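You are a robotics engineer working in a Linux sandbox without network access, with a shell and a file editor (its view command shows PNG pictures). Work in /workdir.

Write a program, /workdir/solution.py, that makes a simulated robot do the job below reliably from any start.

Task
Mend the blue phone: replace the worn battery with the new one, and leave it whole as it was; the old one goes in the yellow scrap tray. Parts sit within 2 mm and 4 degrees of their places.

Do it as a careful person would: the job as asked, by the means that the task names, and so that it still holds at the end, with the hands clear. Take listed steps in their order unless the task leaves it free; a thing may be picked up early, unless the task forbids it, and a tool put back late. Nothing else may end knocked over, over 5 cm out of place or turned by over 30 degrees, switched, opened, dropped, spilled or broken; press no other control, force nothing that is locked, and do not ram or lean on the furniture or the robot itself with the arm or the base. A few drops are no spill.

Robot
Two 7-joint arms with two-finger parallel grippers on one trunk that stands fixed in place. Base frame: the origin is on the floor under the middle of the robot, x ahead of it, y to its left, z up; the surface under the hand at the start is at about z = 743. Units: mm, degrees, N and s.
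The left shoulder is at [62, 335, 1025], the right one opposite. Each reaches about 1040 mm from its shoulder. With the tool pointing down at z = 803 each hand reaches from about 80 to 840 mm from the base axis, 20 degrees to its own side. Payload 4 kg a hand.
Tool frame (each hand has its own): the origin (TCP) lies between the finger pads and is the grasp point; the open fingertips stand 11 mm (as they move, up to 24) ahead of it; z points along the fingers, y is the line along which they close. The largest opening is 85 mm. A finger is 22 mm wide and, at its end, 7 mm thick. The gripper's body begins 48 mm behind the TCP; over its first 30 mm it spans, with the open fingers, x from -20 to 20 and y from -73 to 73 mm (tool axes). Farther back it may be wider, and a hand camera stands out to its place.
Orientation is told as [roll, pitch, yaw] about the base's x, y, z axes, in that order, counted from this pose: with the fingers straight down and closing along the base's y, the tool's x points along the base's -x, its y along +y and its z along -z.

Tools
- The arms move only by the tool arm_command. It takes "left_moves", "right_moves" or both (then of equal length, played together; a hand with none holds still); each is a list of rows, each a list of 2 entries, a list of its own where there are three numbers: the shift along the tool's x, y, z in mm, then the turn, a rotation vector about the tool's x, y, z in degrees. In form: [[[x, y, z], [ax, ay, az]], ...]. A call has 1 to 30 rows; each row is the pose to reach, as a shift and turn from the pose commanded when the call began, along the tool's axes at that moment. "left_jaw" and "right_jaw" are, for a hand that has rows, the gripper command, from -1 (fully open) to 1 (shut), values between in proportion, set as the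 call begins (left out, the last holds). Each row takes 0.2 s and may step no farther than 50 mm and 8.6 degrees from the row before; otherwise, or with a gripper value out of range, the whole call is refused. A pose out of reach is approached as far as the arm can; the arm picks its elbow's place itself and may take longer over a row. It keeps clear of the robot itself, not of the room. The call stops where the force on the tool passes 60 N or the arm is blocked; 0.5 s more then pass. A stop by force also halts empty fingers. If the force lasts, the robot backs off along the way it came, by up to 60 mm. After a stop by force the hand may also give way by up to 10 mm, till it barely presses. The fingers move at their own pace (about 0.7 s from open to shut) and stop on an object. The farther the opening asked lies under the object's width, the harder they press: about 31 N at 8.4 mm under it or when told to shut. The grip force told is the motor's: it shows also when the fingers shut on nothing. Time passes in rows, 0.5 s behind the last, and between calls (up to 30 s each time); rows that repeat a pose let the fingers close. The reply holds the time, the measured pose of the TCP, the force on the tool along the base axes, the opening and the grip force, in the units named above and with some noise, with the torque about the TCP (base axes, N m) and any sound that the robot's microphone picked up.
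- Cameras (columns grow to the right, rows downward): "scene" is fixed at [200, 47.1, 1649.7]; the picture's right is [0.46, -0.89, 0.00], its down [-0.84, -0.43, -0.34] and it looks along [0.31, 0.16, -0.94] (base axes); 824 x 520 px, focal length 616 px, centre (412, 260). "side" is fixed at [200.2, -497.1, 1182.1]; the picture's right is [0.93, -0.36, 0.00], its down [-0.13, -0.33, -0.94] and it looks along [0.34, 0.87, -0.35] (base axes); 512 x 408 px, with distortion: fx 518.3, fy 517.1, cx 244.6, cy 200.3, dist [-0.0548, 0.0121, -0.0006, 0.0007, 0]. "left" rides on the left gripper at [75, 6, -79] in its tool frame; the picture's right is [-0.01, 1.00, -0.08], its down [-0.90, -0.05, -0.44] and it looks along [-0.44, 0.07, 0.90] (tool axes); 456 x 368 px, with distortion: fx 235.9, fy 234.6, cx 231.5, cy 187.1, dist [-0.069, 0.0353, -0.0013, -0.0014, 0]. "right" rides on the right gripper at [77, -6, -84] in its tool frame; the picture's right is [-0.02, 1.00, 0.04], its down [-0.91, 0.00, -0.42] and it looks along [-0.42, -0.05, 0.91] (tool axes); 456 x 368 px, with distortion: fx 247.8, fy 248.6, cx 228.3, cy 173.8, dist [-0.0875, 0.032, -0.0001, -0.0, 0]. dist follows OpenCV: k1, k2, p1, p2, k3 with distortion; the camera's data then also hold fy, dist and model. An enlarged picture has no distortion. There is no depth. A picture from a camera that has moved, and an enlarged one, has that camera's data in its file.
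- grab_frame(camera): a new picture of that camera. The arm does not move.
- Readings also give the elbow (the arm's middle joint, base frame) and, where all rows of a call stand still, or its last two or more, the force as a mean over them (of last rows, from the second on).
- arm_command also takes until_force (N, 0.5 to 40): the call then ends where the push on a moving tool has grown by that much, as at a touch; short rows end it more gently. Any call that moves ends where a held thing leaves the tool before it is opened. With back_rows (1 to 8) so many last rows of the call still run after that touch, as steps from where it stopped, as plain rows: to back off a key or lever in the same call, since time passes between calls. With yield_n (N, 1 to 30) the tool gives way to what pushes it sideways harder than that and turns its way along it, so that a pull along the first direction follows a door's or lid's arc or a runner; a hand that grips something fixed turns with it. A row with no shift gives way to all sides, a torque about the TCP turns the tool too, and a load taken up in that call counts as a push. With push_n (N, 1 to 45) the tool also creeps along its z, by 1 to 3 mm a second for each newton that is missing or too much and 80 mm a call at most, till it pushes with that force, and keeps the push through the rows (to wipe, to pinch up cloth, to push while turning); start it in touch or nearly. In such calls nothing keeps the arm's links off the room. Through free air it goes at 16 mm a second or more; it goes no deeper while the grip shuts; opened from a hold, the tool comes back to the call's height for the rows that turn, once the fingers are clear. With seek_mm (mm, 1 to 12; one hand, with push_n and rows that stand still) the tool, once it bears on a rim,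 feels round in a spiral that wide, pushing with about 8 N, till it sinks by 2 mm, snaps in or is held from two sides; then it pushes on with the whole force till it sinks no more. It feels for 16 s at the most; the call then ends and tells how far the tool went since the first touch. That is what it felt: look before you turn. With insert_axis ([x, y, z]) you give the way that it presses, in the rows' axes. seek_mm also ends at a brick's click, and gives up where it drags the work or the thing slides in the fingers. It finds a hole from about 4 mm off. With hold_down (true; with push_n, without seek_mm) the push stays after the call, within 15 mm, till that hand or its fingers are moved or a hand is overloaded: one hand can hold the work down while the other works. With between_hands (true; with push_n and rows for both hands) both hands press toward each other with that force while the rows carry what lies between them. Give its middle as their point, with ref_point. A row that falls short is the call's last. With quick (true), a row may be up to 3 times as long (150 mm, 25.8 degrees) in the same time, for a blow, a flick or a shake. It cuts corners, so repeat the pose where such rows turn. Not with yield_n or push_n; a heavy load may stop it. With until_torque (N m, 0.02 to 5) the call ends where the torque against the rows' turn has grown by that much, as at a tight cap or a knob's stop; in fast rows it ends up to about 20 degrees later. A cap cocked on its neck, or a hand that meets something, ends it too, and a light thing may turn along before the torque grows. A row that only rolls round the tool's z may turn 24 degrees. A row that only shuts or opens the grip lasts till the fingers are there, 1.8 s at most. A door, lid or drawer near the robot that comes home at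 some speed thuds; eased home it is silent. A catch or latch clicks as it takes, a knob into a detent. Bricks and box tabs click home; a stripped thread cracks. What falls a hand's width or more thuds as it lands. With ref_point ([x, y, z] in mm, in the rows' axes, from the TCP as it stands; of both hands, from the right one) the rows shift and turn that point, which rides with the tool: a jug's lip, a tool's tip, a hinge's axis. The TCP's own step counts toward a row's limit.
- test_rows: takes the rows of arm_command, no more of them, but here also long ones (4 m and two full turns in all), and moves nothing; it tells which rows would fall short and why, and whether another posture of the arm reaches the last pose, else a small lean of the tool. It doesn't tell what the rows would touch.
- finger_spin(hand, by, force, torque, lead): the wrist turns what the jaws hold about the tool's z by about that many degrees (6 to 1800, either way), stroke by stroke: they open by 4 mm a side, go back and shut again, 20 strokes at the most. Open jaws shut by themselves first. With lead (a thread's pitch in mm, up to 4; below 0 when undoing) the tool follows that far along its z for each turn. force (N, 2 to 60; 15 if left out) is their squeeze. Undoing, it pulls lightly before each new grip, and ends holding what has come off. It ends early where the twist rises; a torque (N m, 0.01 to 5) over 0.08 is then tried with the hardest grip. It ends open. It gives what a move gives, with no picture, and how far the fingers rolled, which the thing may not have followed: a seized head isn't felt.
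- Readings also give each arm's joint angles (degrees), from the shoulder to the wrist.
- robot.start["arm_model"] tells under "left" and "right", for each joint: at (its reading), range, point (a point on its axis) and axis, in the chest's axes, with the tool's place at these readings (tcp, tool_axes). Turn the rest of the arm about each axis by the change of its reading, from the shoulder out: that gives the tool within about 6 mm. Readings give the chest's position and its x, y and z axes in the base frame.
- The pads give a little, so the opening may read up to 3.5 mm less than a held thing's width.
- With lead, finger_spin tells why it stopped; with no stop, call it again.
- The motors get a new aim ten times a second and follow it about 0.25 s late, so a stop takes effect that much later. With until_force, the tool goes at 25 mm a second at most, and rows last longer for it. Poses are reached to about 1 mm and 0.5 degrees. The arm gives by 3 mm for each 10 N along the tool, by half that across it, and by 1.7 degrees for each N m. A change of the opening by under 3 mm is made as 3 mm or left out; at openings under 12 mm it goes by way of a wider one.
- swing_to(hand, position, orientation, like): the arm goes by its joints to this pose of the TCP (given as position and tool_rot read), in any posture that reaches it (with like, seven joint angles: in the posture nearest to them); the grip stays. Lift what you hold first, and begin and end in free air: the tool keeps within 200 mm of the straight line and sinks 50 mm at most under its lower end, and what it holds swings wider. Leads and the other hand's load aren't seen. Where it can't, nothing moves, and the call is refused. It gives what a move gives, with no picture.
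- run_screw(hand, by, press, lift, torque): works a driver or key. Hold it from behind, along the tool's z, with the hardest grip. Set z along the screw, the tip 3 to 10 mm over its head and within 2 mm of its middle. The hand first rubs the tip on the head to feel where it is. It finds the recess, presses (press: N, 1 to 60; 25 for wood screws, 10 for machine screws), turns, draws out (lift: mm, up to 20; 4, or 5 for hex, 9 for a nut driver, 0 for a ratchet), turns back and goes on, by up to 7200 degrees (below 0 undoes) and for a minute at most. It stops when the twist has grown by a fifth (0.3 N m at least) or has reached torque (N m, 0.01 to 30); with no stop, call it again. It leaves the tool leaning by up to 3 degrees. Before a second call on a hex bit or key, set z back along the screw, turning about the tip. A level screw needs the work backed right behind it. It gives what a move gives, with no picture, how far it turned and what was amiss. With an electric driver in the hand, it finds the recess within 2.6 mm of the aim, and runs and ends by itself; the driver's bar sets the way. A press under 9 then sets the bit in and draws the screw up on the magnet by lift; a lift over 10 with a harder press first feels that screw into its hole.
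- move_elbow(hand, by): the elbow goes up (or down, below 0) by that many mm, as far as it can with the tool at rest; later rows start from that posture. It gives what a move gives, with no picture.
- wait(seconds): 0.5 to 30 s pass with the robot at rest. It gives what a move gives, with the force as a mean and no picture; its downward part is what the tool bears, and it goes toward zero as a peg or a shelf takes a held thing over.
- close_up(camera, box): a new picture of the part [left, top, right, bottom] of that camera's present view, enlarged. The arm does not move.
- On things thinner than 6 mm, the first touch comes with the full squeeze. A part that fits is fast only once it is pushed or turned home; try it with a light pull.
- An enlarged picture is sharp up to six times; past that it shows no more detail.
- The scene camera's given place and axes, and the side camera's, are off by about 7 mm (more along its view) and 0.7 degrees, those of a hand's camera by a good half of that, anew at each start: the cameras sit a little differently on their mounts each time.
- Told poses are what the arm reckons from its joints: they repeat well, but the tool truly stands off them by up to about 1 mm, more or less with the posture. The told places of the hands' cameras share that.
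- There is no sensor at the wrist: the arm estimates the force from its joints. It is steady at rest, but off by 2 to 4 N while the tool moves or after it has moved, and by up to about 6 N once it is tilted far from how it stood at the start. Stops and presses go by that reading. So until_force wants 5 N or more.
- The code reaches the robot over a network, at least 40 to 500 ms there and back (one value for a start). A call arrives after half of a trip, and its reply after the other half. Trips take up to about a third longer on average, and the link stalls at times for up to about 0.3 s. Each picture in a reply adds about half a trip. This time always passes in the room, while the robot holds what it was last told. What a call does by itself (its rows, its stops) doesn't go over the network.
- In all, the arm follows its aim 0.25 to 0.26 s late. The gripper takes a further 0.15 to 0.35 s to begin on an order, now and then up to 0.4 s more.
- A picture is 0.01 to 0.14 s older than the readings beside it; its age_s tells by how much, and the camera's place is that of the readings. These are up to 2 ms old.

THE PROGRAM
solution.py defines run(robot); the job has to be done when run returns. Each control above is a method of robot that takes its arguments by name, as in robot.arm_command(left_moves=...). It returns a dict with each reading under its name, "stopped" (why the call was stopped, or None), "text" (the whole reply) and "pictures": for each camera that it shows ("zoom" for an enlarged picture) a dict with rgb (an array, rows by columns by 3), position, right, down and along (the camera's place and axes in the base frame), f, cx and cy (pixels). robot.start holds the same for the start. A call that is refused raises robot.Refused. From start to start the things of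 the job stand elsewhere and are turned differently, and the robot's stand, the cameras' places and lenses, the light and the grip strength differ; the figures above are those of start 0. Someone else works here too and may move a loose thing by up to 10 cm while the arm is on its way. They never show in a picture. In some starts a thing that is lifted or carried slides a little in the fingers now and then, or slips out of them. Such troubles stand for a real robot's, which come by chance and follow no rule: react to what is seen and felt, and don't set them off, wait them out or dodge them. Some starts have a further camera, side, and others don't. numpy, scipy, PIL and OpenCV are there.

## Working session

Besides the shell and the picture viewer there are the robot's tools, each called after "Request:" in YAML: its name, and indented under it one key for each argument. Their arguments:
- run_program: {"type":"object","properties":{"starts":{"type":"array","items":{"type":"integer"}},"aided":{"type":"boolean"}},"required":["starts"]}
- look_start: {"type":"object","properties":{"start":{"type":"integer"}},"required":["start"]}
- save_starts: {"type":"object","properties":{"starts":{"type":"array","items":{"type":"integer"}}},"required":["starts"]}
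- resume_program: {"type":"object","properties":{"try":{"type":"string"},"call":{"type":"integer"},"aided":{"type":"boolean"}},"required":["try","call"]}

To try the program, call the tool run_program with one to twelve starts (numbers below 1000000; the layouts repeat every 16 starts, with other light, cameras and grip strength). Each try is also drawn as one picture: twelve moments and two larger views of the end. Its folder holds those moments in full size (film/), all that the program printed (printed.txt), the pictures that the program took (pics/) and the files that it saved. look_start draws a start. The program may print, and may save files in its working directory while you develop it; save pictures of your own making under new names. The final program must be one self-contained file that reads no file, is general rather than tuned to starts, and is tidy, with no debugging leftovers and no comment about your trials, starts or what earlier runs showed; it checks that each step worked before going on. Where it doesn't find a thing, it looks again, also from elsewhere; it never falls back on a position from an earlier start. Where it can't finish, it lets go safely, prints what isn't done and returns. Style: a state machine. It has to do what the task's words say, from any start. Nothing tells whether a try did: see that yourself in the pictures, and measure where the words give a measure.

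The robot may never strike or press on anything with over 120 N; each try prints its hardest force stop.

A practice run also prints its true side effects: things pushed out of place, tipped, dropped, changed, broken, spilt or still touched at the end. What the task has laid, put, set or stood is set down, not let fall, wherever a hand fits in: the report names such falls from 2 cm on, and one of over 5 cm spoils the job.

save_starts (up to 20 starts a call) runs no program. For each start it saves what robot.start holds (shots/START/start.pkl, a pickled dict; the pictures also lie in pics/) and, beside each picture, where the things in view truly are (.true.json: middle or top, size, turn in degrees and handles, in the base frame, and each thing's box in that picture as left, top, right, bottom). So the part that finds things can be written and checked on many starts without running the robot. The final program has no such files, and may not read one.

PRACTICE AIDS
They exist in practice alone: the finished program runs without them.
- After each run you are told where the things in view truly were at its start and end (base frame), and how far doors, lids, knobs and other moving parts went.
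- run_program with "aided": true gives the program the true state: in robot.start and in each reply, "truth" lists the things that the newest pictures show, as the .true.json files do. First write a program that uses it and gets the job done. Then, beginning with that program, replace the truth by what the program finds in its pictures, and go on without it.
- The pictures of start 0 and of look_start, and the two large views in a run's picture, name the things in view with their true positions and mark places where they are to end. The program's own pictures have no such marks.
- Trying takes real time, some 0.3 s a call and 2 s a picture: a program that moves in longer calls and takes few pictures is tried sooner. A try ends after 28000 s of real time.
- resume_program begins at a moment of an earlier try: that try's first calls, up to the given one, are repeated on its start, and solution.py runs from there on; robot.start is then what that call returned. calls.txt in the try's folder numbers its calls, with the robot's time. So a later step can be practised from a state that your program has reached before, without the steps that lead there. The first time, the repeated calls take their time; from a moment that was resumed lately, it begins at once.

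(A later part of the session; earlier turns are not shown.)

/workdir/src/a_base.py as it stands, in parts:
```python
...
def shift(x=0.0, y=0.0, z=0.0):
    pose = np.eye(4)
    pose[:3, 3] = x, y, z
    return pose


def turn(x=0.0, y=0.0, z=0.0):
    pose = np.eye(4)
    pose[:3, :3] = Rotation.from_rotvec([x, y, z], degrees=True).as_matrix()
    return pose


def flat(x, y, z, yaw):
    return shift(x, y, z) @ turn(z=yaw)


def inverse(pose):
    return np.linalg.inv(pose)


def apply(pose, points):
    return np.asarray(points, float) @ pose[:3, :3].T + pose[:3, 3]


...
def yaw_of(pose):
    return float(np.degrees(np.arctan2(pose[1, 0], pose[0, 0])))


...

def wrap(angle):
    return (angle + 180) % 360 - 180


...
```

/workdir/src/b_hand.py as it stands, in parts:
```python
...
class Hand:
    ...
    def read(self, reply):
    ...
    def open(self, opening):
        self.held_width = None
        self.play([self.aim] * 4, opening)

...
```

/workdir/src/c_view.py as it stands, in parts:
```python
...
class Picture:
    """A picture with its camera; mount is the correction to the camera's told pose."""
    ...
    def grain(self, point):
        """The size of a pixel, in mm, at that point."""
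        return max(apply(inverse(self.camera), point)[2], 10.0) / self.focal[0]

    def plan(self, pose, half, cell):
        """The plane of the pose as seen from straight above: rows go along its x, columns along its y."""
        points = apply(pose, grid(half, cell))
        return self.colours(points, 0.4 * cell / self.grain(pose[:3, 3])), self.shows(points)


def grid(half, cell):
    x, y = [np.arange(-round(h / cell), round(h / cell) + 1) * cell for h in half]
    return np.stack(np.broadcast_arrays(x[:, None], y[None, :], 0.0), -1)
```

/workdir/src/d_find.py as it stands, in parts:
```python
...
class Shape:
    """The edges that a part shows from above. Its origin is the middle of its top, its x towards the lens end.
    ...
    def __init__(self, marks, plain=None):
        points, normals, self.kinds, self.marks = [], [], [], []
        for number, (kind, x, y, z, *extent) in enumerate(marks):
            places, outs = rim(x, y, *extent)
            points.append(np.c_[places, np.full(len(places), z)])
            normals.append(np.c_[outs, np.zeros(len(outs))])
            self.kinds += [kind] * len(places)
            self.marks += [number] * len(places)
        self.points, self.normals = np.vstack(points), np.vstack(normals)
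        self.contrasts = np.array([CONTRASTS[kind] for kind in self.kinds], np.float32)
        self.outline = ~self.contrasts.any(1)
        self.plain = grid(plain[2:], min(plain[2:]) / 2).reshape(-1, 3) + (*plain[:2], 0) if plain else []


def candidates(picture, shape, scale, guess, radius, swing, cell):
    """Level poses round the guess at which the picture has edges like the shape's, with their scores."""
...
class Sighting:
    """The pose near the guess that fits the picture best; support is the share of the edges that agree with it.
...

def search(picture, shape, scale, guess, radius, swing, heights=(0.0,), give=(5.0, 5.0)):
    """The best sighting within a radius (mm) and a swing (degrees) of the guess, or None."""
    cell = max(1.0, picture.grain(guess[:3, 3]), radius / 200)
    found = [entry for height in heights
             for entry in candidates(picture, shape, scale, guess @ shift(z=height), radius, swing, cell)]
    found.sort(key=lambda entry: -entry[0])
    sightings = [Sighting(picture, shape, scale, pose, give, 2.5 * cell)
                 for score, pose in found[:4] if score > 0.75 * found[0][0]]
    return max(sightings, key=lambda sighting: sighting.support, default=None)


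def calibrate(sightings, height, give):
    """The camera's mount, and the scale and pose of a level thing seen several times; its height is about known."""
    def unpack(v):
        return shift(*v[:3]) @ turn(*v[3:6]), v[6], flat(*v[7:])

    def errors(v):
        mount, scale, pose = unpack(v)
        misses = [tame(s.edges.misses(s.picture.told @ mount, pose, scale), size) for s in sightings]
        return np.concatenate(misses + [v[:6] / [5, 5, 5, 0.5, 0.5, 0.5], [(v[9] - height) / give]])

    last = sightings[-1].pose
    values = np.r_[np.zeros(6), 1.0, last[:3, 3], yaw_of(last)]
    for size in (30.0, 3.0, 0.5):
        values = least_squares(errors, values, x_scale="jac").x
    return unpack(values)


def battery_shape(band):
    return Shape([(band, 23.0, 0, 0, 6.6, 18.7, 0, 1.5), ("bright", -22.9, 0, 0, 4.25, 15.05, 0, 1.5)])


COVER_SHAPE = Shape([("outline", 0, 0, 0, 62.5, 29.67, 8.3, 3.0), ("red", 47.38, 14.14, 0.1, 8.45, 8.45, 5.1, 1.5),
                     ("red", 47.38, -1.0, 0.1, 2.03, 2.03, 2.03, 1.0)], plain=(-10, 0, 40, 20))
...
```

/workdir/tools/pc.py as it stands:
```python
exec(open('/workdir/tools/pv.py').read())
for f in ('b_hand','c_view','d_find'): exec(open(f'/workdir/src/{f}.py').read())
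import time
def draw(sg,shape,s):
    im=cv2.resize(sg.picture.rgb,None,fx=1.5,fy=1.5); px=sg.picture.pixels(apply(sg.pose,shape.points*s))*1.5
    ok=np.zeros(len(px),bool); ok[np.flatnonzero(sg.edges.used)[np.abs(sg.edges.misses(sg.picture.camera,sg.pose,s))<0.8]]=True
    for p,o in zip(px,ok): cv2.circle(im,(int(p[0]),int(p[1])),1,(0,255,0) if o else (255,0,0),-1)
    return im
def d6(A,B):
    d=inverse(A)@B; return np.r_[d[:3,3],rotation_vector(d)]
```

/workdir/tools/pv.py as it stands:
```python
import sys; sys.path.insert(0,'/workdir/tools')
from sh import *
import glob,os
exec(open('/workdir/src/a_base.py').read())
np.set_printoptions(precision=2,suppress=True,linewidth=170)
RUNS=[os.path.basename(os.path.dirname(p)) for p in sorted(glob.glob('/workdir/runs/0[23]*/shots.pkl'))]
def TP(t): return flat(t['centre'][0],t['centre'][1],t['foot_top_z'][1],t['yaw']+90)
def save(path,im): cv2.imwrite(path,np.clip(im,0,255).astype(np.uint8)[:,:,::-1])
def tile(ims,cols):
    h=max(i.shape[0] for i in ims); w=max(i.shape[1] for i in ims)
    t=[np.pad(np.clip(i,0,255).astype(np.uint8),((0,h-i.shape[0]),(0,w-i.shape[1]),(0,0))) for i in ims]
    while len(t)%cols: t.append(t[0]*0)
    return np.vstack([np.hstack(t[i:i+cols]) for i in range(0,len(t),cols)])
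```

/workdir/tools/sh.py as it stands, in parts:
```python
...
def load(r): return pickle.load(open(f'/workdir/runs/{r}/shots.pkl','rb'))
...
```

```bash
cd /workdir && python3 - <<'E'
s=open('src/d_find.py').read()
a=s.index('def search('); b=s.index('def calibrate(')
s=s[:a]+'''def search(picture, shape, scale, guess, radius, swing, zooms=(1.0,), give=(5.0, 5.0), enough=0.6):
    """The best sighting within a radius (mm) and a swing (degrees) of the guess, or None.

    The zooms tell how much larger the thing may look than it would at the height of the guess.
    """
    cell = max(1.0, picture.grain(guess[:3, 3]), radius / 200)
    found = [(score, picture.nearer(pose, zoom)) for zoom in zooms
             for score, pose in candidates(picture, shape, scale * zoom, guess, radius, swing, cell)]
    found.sort(key=lambda entry: -entry[0])
    sightings = [Sighting(picture, shape, scale, pose, give, 2.5 * cell)
                 for score, pose in found[:4] if score > 0.8 * found[0][0]]
    return max((s for s in sightings if s.support >= enough), key=lambda s: s.support, default=None)


'''+s[b:]
s=s[:s.index('def battery_shape')]
s=s.replace('''        points, normals, self.kinds, self.marks = [], [], [], []
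''','''        self.first_mark = marks[0]
        points, normals, self.kinds = [], [], []
        self.marks = []  #dev
''').replace("            self.marks += [number] * len(places)\n","            self.marks += [len(points) - 1] * len(places)  #dev\n").replace("for number, (kind, x, y, z, *extent) in enumerate(marks):","for kind, x, y, z, *extent in marks:")
s+='''COVER_SHAPE = Shape([("red", 47.38, 14.14, 0.1, 8.45, 8.45, 5.1, 1.5), ("red", 47.38, -1.0, 0.1, 2.0, 2.0, 2.0, 1.0),
                     ("outline", 0, 0, 0, 62.5, 29.67, 8.3, 3.0)], plain=(-10, 0, 40, 20))
FRAME_SHAPE = Shape([("bright", 42.2, -10.92, 0, 8.54, 8.54, 0, 1.0), ("red", -9.2, 0, 0, 20.6, 20.53, 20.53, 2.0),
                     ("not red", -9.2, 0, 0, 8.4, 8.4, 8.4, 2.0)], plain=(22, 0, 6, 18))
LINK_SHAPE = Shape([("bright", 40.42, 0, 0, 3.8, 6.37, 0, 1.2), ("bright", -40.42, 0, 0, 3.8, 6.37, 0, 2.0),
                    ("red", 0, 0, -0.15, 36.08, 6.08, 0, 2.5)])
WORN_SHAPE = Shape([("red", 23.0, 0, 0, 6.6, 18.7, 0, 1.5), ("bright", -22.9, 0, 0, 4.23, 15.03, 0, 1.5)])
NEW_SHAPE = Shape([("green", 23.0, 0, 0, 6.6, 18.7, 0, 1.5), ("bright", -22.9, 0, 0, 4.23, 15.03, 0, 1.5)])
BAY_SHAPE = Shape([("red", 40.4, 0, 1.5, 3.1, 6.15, 0, 1.0), ("red", -40.4, 0, 1.5, 3.1, 6.15, 0, 1.5),
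                   ("bright", 0, 0, 0, 27.25, 17.2, 0, 2.5)])


'''
open('src/d_find.py','w').write(s)
s=open('src/c_view.py').read()
s=s.replace('''    def plan(self''','''    def nearer(self, pose, zoom):
        """The pose moved along the line of sight until it looks that much larger."""
        return shift(*(self.camera[:3, 3] - pose[:3, 3]) * (1 - 1 / zoom)) @ pose

    def at_height(self, pose, height):
        """The pose moved along the line of sight to that height, and laid level."""
        return level(self.nearer(pose, (self.camera[2, 3] - pose[2, 3]) / (self.camera[2, 3] - height)))

    def plan(self''')
open('src/c_view.py','w').write(s)
s=open('src/a_base.py').read()
s=s.replace('''def wrap(''','''def level(pose, height=None):
    return flat(*pose[:2, 3], pose[2, 3] if height is None else height, yaw_of(pose))


def wrap(''')
open('src/a_base.py','w').write(s)
E
cat > src/e_bench.py <<'E'
# ---------------------------------------------------------------- the tray, and free room on the bench

def find_tray(picture, guess, radius):
    """The pose (y along the longer side) and half size of the largest yellow patch round the guess, or None."""
    cell = 2.0
    plan, shown = picture.plan(guess, (radius, radius), cell)
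    red, green, blue = np.moveaxis(cv2.blur(plan, (2, 2)), 2, 0)
    yellow = (red + green - 2 * blue > 0.4 * (red + green + blue) + 10) & (green > 0.5 * red) & (green < 1.15 * red)
    yellow = ndimage.binary_opening(yellow & shown, np.ones((3, 3)))
    labels, count = ndimage.label(yellow)
    if not count:
        return None
    patch = labels == 1 + np.argmax(np.bincount(labels[yellow])[1:])
    patch = ndimage.binary_opening(ndimage.binary_fill_holes(patch), cv2.getStructuringElement(cv2.MORPH_ELLIPSE, (9, 9)))
    if patch.sum() * cell ** 2 < 2000:
        return None
    (x, y), size, yaw = cv2.minAreaRect(np.float32(grid((radius, radius), cell)[patch][:, :2]))
    if min(size) < 45 or max(size) > 180:
        return None
    return guess @ flat(x, y, 0, yaw + 90 * (size[0] > size[1])), np.sort(size) / 2


def free_places(picture, around, half):
    """Poses on the plain bench or on the blue board with room for a rectangle, the best ones first.

    They are told in the frame of around, which lies on the bench; near it and on the board is best.
    """
    cell, found = 3.0, []
    points = grid((330, 420), cell)
    distance = np.linalg.norm(points, axis=2)
    for yaw in range(-40, 41, 10):
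        plan, shown = picture.plan(around @ turn(z=yaw), (330, 420), cell)
        plan = np.log(cv2.GaussianBlur(plan, (0, 0), 0.8) + 10)
        plain = shown & (np.sqrt(sum(slope ** 2 for slope in np.gradient(plan, axis=(0, 1))).sum(2)) < 0.035)
        labels, _ = ndimage.label(ndimage.binary_opening(plain, iterations=2))
        bench = labels == 1 + np.argmax(np.bincount(labels[distance < 200], minlength=2)[1:])
        tint = plan - np.median(plan[distance < 200], axis=0)
        board = plain & (tint[..., 1] - tint[..., 0] > 0.3) & (tint[..., 2] > tint[..., 1])
        room = ndimage.minimum_filter(bench | board, np.ceil(2 * np.array(half) / cell).astype(int), mode="constant")
        cost = distance - 150 * board + 0.2 * abs(yaw)
        found += [(cost[r, c], yaw, *points[r, c, :2]) for r, c in 2 * np.argwhere(room[::2, ::2])]
    return (turn(z=yaw) @ shift(x, y) for _, yaw, x, y in sorted(found))


E
sed -i "s/'d_find'/'d_find','e_bench'/" tools/pc.py
python3 - <<'E'
exec(open('tools/pc.py').read())
by={}
for r in RUNS: by[int(r.split('start')[1])]=load(r)[0]
out=[]
for n,sh in sorted(by.items()):
    pic=Picture(sh[1]); tr=sh[2]; t=time.time()
    g=search(pic,COVER_SHAPE,1,flat(600,0,780,0),480,180,(0.94,1,1.06),(100,1),0.5); P=pic.at_height(g.pose,780); t1=time.time()-t
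    b=search(pic,NEW_SHAPE,1,level(P,761),330,180,(0.95,1.05),(100,1),0.3); B=pic.at_height(b.pose,761)
    T,hf=find_tray(pic,level(P,763),380)
    off=P[:2,3]-TP(tr['blue back cover'])[:2,3]
    print(n,'%.2f'%g.support,off.round(),'bat %.2f'%b.support,(B[:2,3]-off-tr['new battery']['centre'][:2]).round(),round(wrap(yaw_of(B)-tr['new battery']['yaw']-90)),'tray',(T[:2,3]-off-tr['yellow scrap tray']['centre'][:2]).round(),(hf*2).round(),tr['yellow scrap tray']['size'],round((yaw_of(T)-tr['yellow scrap tray']['yaw'])%180-90),'s %.2f'%(tr['phone chassis']['size'][1]/125),'t %.1f %.1f'%(t1,time.time()-t))
    C=level(P,743); im,ok=pic.plan(C,(330,420),2.5); im=np.ascontiguousarray(im)
    for k,p in enumerate(free_places(pic,C,(70,45))):
        im[int(p[0,3]/2.5+132),int(p[1,3]/2.5+168)]=(255,0,0) if k>30 else (0,255,0)
    out.append(im[::-1,::-1])
save('v/b.png',tile(out,5))
E
```

```text
0 1.00 [ 4. -1.] bat 1.00 [-2.  0.] -1 tray [-3. -1.] [108. 121.] [119.0, 99.0, 25.0] -1 s 1.00 t 2.0 2.6
1 0.98 [  5. -10.] bat 0.95 [-1.  1.] -1 tray [-2.  0.] [105. 118.] [118.0, 99.0, 24.0] -1 s 0.95 t 1.9 2.4
2 0.98 [-0. -6.] bat 0.97 [1. 1.] 0 tray [-1.  1.] [ 96. 121.] [124.0, 93.0, 25.0] -1 s 1.00 t 1.9 2.4
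3 1.00 [-5. -0.] bat 0.99 [4. 3.] 0 tray [-3.  4.] [ 96. 119.] [119.0, 93.0, 25.0] 0 s 1.07 t 1.9 2.5
4 0.99 [-3.  4.] bat 1.00 [ 1. -0.] 1 tray [ 1. -1.] [ 98. 116.] [117.0, 95.0, 25.0] 0 s 0.96 t 2.0 2.5
6 0.99 [ 9. -1.] bat 0.98 [ 0. -0.] -1 tray [0. 1.] [106. 122.] [120.0, 98.0, 25.0] -1 s 0.92 t 1.9 2.5
7 1.00 [  3. -16.] bat 1.00 [ 0. -4.] 0 tray [ 3. -0.] [103. 130.] [125.0, 100.0, 26.0] 0 s 0.96 t 2.0 2.6
8 0.99 [-17.  -1.] bat 0.97 [-1.  3.] 1 tray [3. 2.] [ 99. 122.] [125.0, 99.0, 26.0] 0 s 1.02 t 2.0 2.5Traceback (most recent call last):
  File "<stdin>", line 11, in <module>
KeyError: 'yellow scrap tray'
```

View /workdir/v/b.png

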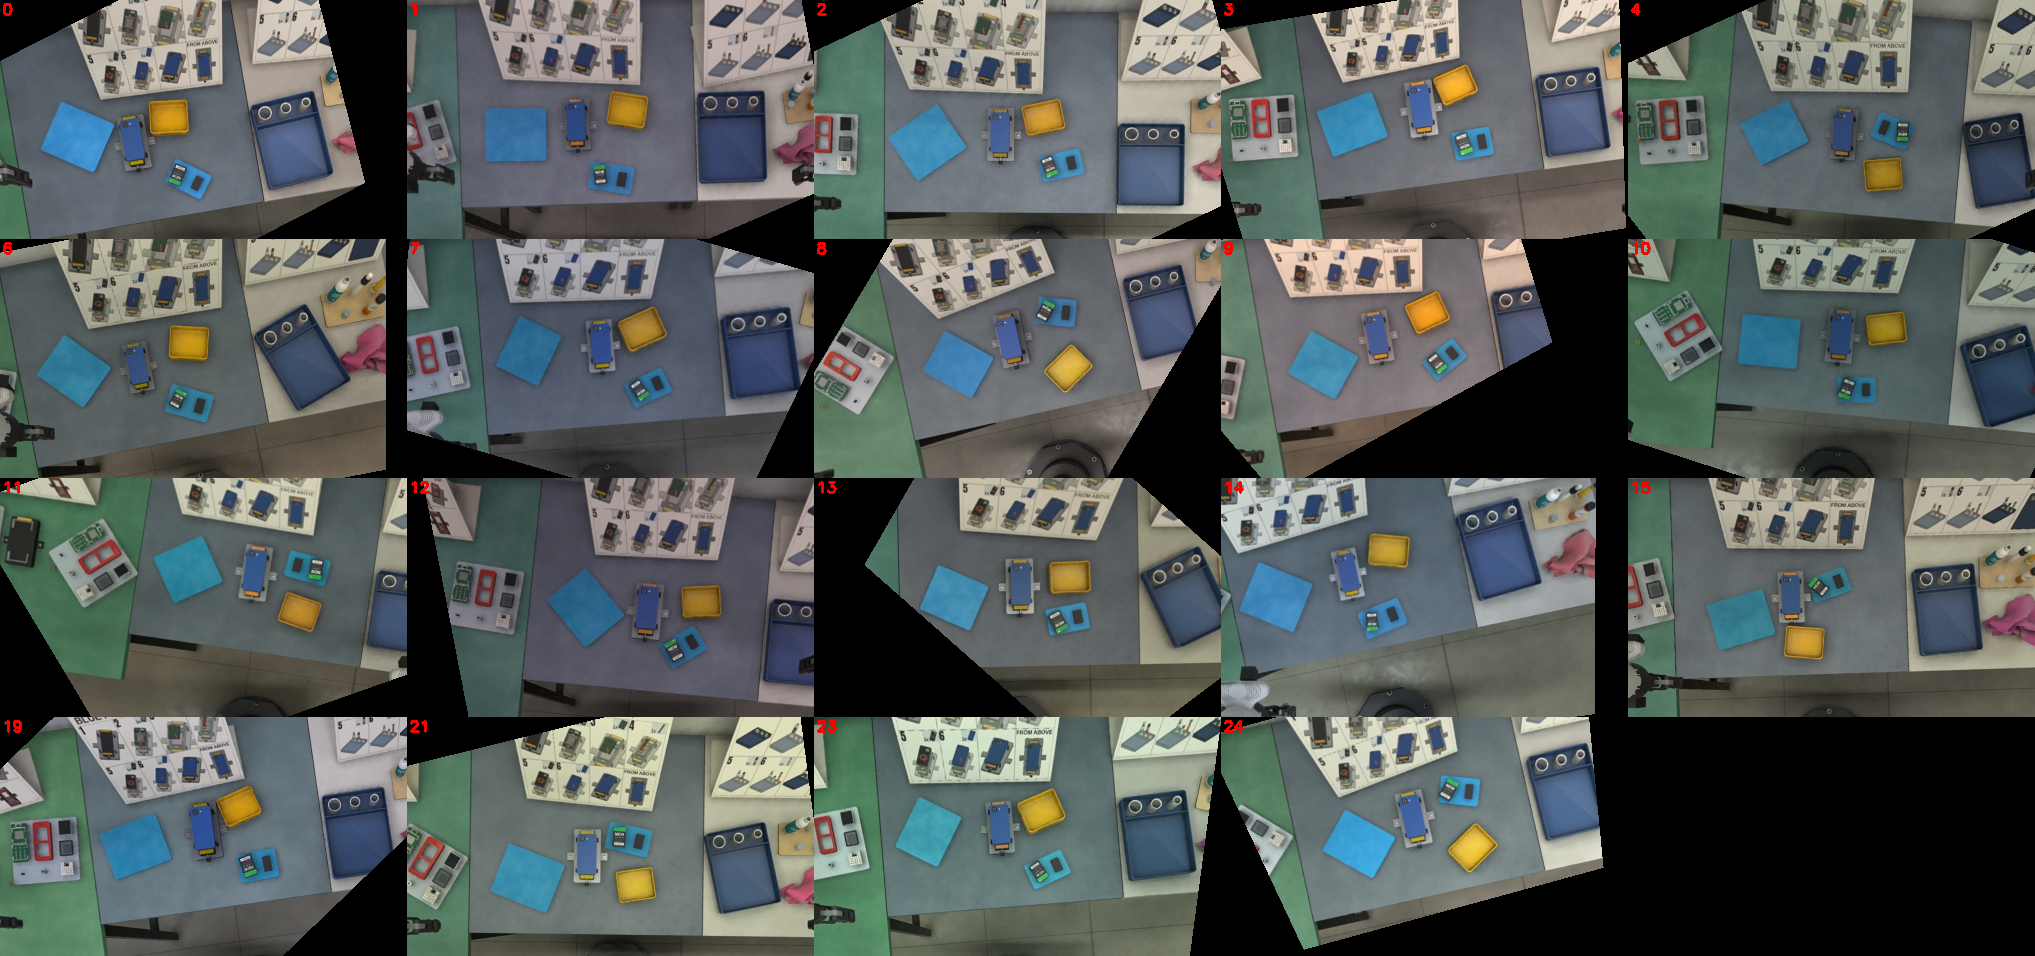

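```bash
cd /workdir && cat > tools/scene.py <<'E'
exec(open('tools/pc.py').read())
by={}
for r in RUNS: by[int(r.split('start')[1])]=load(r)[0]
out=[]
for n,sh in sorted(by.items()):
    pic=Picture(sh[1]); tr=sh[2]; t=time.time()
    g=search(pic,COVER_SHAPE,1,flat(600,0,780,0),480,180,(0.94,1,1.06),(100,1),0.5); P=pic.at_height(g.pose,780); t1=time.time()-t
    b=search(pic,NEW_SHAPE,1,level(P,761),330,180,(0.95,1.05),(100,1),0.3); B=pic.at_height(b.pose,761)
    T,hf=find_tray(pic,level(P,763),380); tn=next(k for k in tr if 'scrap tray' in k)
    off=P[:2,3]-TP(tr['blue back cover'])[:2,3]
    if n>8: print(n,'%.2f'%g.support,off.round(),'bat %.2f'%b.support,(B[:2,3]-off-tr['new battery']['centre'][:2]).round(),tn,(T[:2,3]-off-tr[tn]['centre'][:2]).round(),(hf*2).round())
    C=level(P,743); im,ok=pic.plan(C,(330,420),2.5); im=np.ascontiguousarray(im)
    for k,p in reversed(list(enumerate(free_places(pic,C,(70,45))))):
        cv2.circle(im,(int(p[1,3]/2.5+168),int(p[0,3]/2.5+132)),0 if k else 3,(255,0,0) if k else (0,255,0),-1)
    out.append(im[::-1,::-1])
save('v/b.png',tile(out,5))
E
python3 tools/scene.py
```

```text
Traceback (most recent call last):
  File "/workdir/tools/scene.py", line 9, in <module>
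    T,hf=find_tray(pic,level(P,763),380); tn=next(k for k in tr if 'scrap tray' in k)
                                             ~~~~^^^^^^^^^^^^^^^^^^^^^^^^^^^^^^^^^^^^
StopIteration
```

View /workdir/v/b.png

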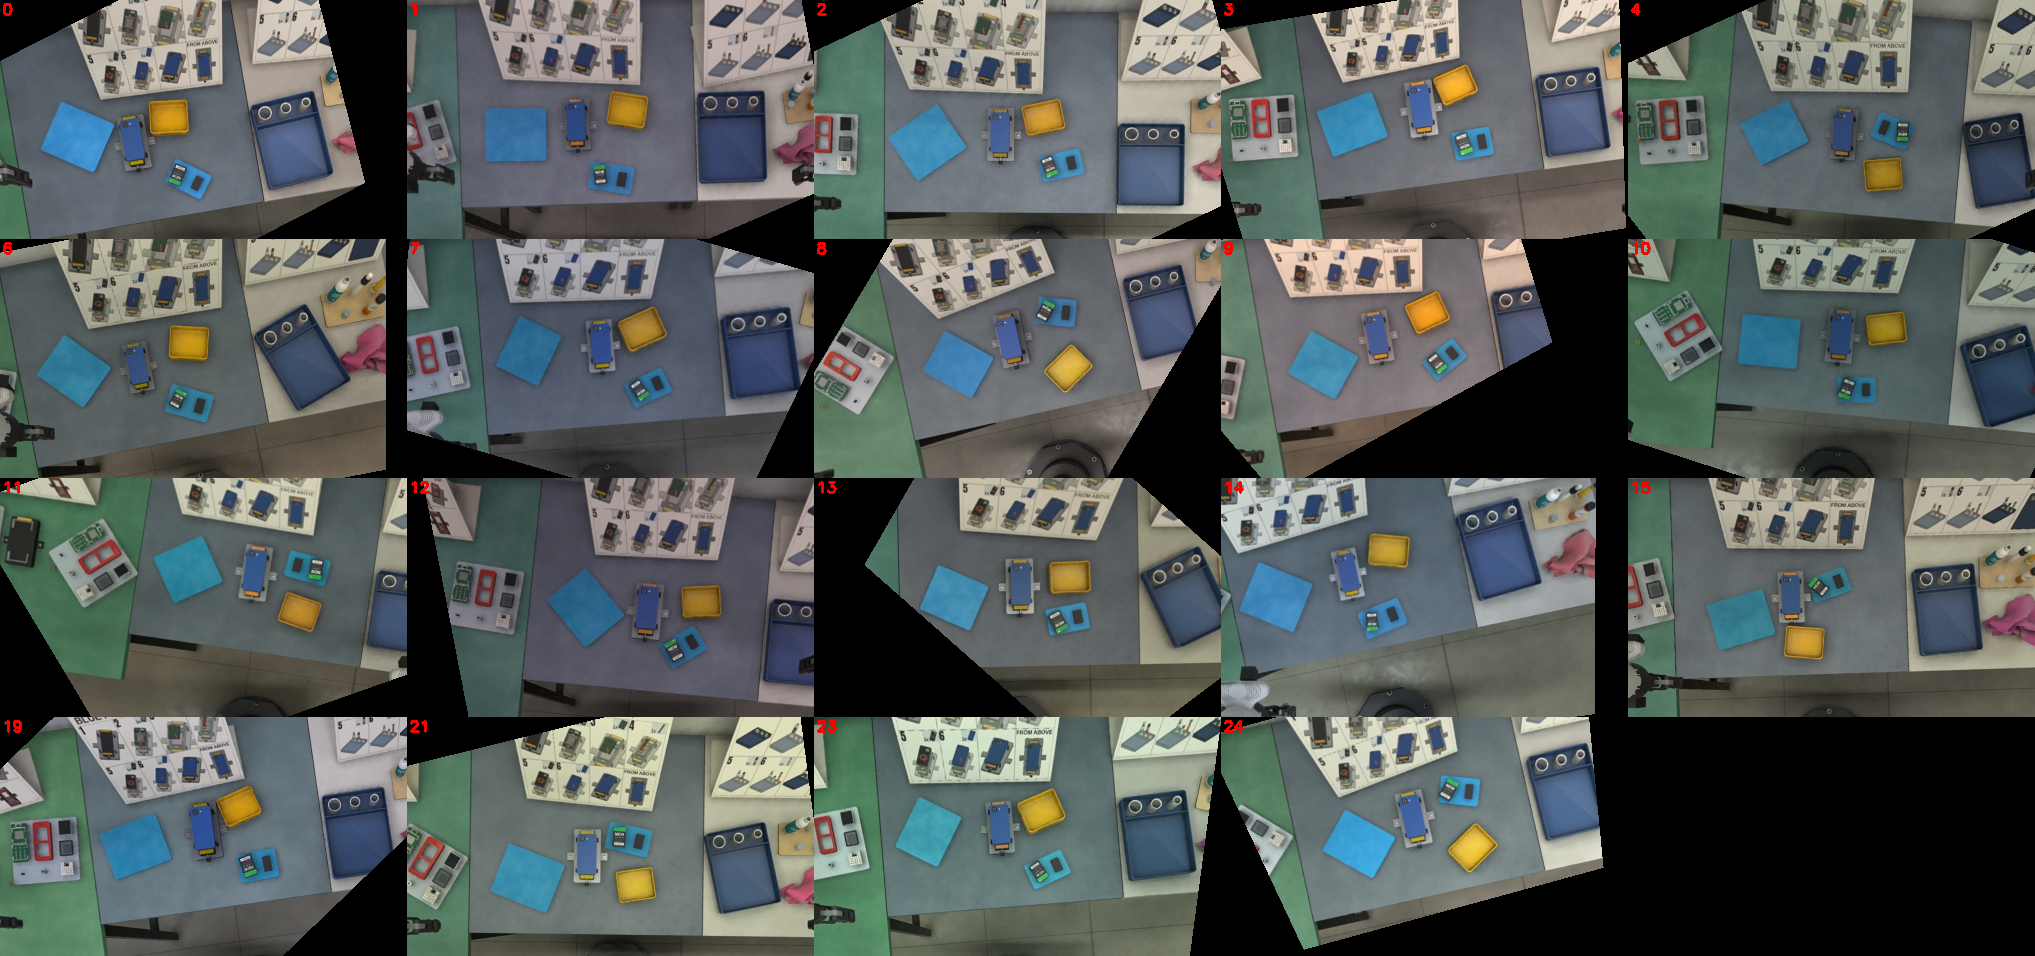

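```bash
cd /workdir && sed -i "s/if 'scrap tray' in k/if 'tray' in k/" tools/scene.py && python3 tools/scene.py
```

```text
Traceback (most recent call last):
  File "/workdir/tools/scene.py", line 9, in <module>
    T,hf=find_tray(pic,level(P,763),380); tn=next(k for k in tr if 'tray' in k)
                                             ~~~~^^^^^^^^^^^^^^^^^^^^^^^^^^^^^^
StopIteration
```

```bash
cd /workdir && sed -i "s/if 'tray' in k/if 'size' in tr[k] and len(tr[k]['size'])==3 and 110<tr[k]['size'][0]<130 and 22<tr[k]['size'][2]<28/" tools/scene.py && python3 tools/scene.py
```

```text
Traceback (most recent call last):
  File "/workdir/tools/scene.py", line 9, in <module>
    T,hf=find_tray(pic,level(P,763),380); tn=next(k for k in tr if 'size' in tr[k] and len(tr[k]['size'])==3 and 110<tr[k]['size'][0]<130 and 22<tr[k]['size'][2]<28)
                                             ~~~~^^^^^^^^^^^^^^^^^^^^^^^^^^^^^^^^^^^^^^^^^^^^^^^^^^^^^^^^^^^^^^^^^^^^^^^^^^^^^^^^^^^^^^^^^^^^^^^^^^^^^^^^^^^^^^^^^^^^
StopIteration
```

```bash
cd /workdir && python3 - <<'E'
import re
s=open('tools/scene.py').read()
s=re.sub(r"; tn=next\(.*\n","; tn=next((k for k in tr if 'scrap' in k),None)\n    if tn is None: print(n,list(tr)); tn='phone chassis'\n",s).replace("tr[tn]['centre']","tr[tn].get('centre',tr[tn].get('top'))")
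open('tools/scene.py','w').write(s)
E
python3 tools/scene.py
```

```text
9 1.00 [-7.  1.] bat 1.00 [1. 4.] scrap [-2.  4.] [102. 116.]
10 1.00 [ 1. -4.] bat 0.95 [0. 1.] scrap [-0.  3.] [ 96. 121.]
11 0.94 [-15.  11.] bat 0.97 [-3.  1.] scrap [-1.  2.] [ 95. 114.]
12 1.00 [-4. -4.] bat 1.00 [-1. -0.] scrap [-3. -0.] [ 98. 120.]
13 1.00 [16. -9.] bat 1.00 [-2. -2.] scrap [ 1. -2.] [ 98. 126.]
14 0.98 [-5. 12.] bat 0.97 [-1. -1.] scrap [-1.  2.] [ 97. 123.]
15 0.98 [-9.  3.] bat 0.96 [-2.  0.] scrap [4. 3.] [100. 119.]
19 0.98 [-18. -18.] bat 1.00 [ 1. -1.] scrap [-3.  0.] [ 99. 120.]
21 0.99 [-2.  4.] bat 0.97 [-1.  1.] scrap [2. 2.] [ 99. 116.]
23 1.00 [-9.  6.] bat 0.96 [ 0. -2.] scrap [1. 1.] [106. 129.]
24 1.00 [-21.  16.] bat 1.00 [-0.  0.] scrap [ 1. -1.] [101. 127.]
```

View /workdir/v/b.png

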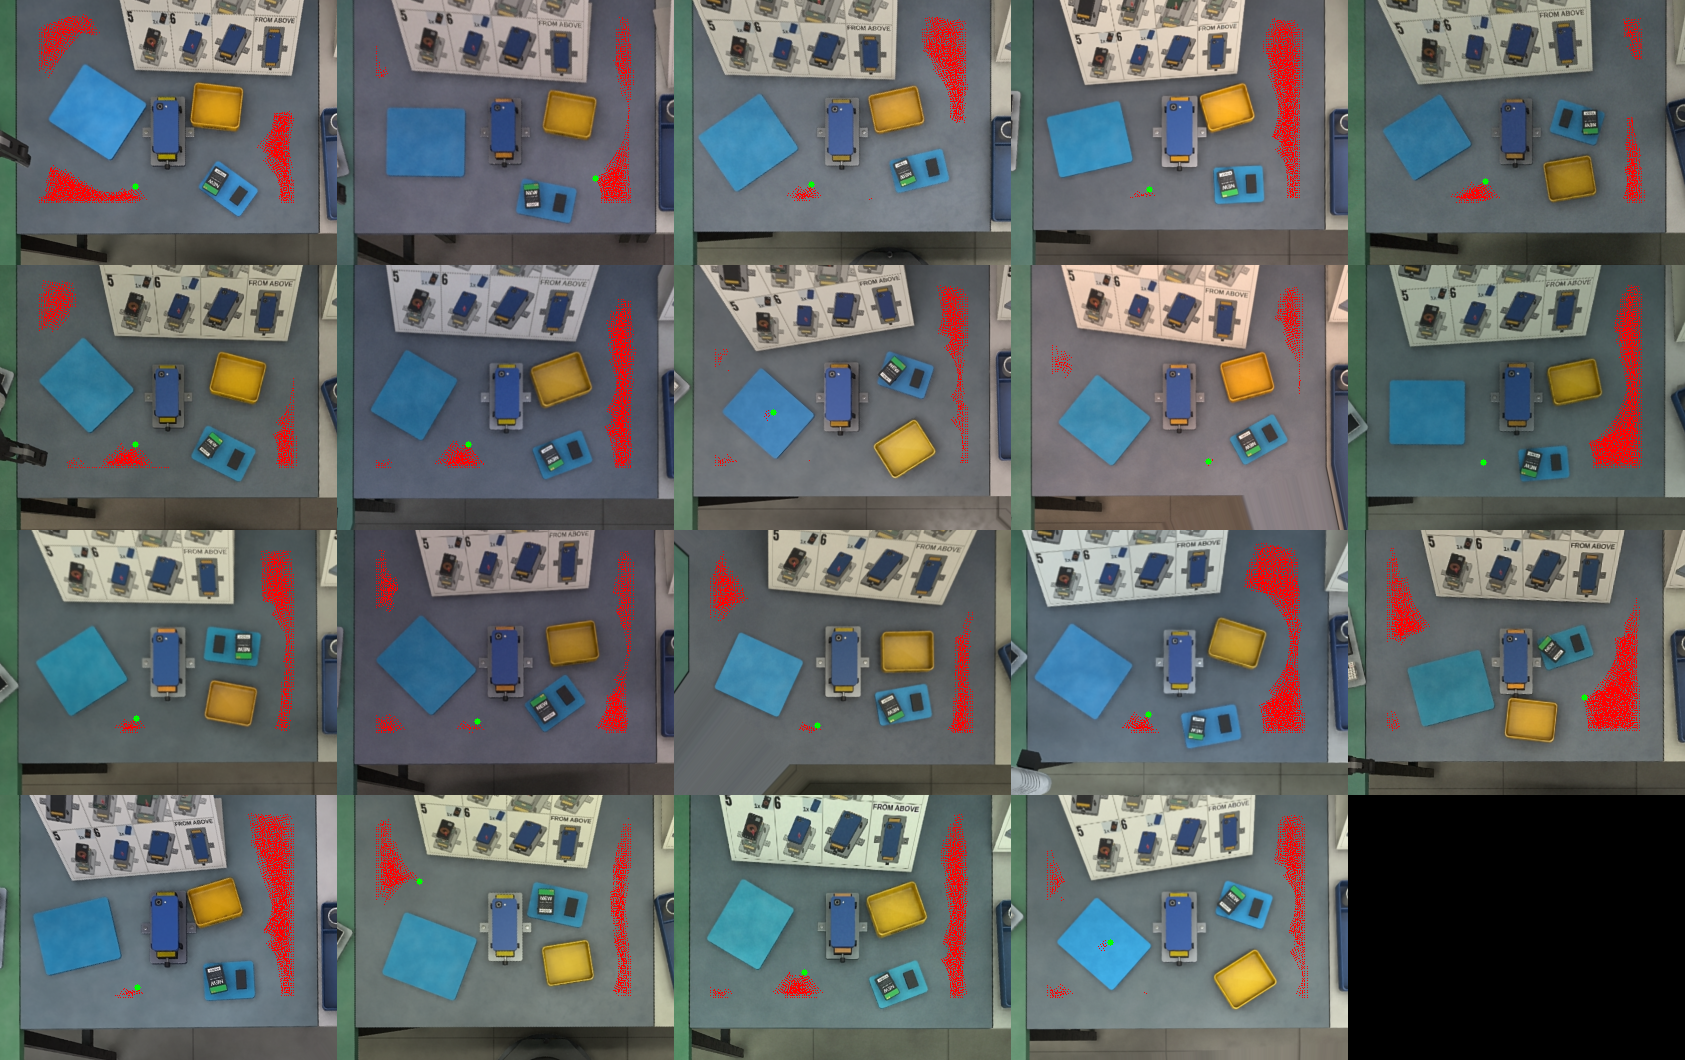

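```bash
cd /workdir && python3 - <<'E'
s=open('src/e_bench.py').read()
s=s[:s.index('def free_places')]+'''def free_places(picture, around, half, taken):
    """Poses on the blue board or the bare bench with room for a part and the fingers, the best ones first.

    They are told in the frame of around, which lies on the bench, as are the taken places (pose, half size).
    """
    def fits(mask, margin):
        return ndimage.minimum_filter(mask, np.ceil(2 * np.add(half, margin) / cell).astype(int), mode="constant")

    cell, found = 3.0, []
    points = grid((330, 420), cell)
    distance = np.linalg.norm(points, axis=2)
    for yaw in range(-40, 41, 10):
        plan, shown = picture.plan(around @ turn(z=yaw), (330, 420), cell)
        plan = np.log(cv2.GaussianBlur(plan, (0, 0), 0.8) + 20)
        plain = shown & (np.sqrt(sum(slope ** 2 for slope in np.gradient(plan, axis=(0, 1))).sum(2)) < 0.035)
        labels, _ = ndimage.label(ndimage.binary_opening(plain, iterations=2))
        bench = labels == 1 + np.argmax(np.bincount(labels[distance < 200], minlength=2)[1:])
        red, green, blue = np.moveaxis(plan - np.median(plan[distance < 200], axis=0), 2, 0)
        board = ndimage.binary_opening(shown & (green - red > 0.25) & (blue > green - 0.05), np.ones((15, 15)))
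        clear = bench | ndimage.binary_dilation(board, iterations=4)
        for pose, size in taken:
            clear &= np.any(np.abs(apply(inverse(pose) @ turn(z=yaw), points)[..., :2]) > size, -1)
        room = (fits(bench, 0) | fits(board, 0)) & fits(clear, (8, 26))
        cost = distance - 150 * board + 0.2 * abs(yaw)
        found += [(cost[r, c], yaw, *points[r, c, :2]) for r, c in 2 * np.argwhere(room[::2, ::2])]
    return (turn(z=yaw) @ shift(x, y) for _, yaw, x, y in sorted(found))


'''
open('src/e_bench.py','w').write(s)
s=open('tools/scene.py').read()
s=s[:s.index('    if n>8')]+'''    C=level(P,743); im,ok=pic.plan(C,(280,420),3); im=np.ascontiguousarray(im); taken=[]; s=tr['phone chassis']['size'][1]/125
    for half in (np.array([62.5,29.7])*s,np.array([60.3,27.5])*s,np.array([45,7])*s,np.array([31,20])*s):
        p=next(p for p in free_places(pic,C,half,taken) if p[0,3]<30 and np.linalg.norm((C@p)[:2,3]-(62,-335 if n==11 else 335))<695); taken.append((p,half))
        c=apply(p,[[half[0]*a,half[1]*b,0] for a,b in((1,1),(1,-1),(-1,-1),(-1,1))]); cv2.polylines(im,[np.int32(np.c_[c[:,1]/3+140,c[:,0]/3+93])],True,(255,0,0))
    out.append(im[::-1,::-1])
save('v/b.png',tile(out,5))
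'''
open('tools/scene.py','w').write(s)
E
python3 tools/scene.py && cp v/b.png v/c.png
```

```text
(no output)
```

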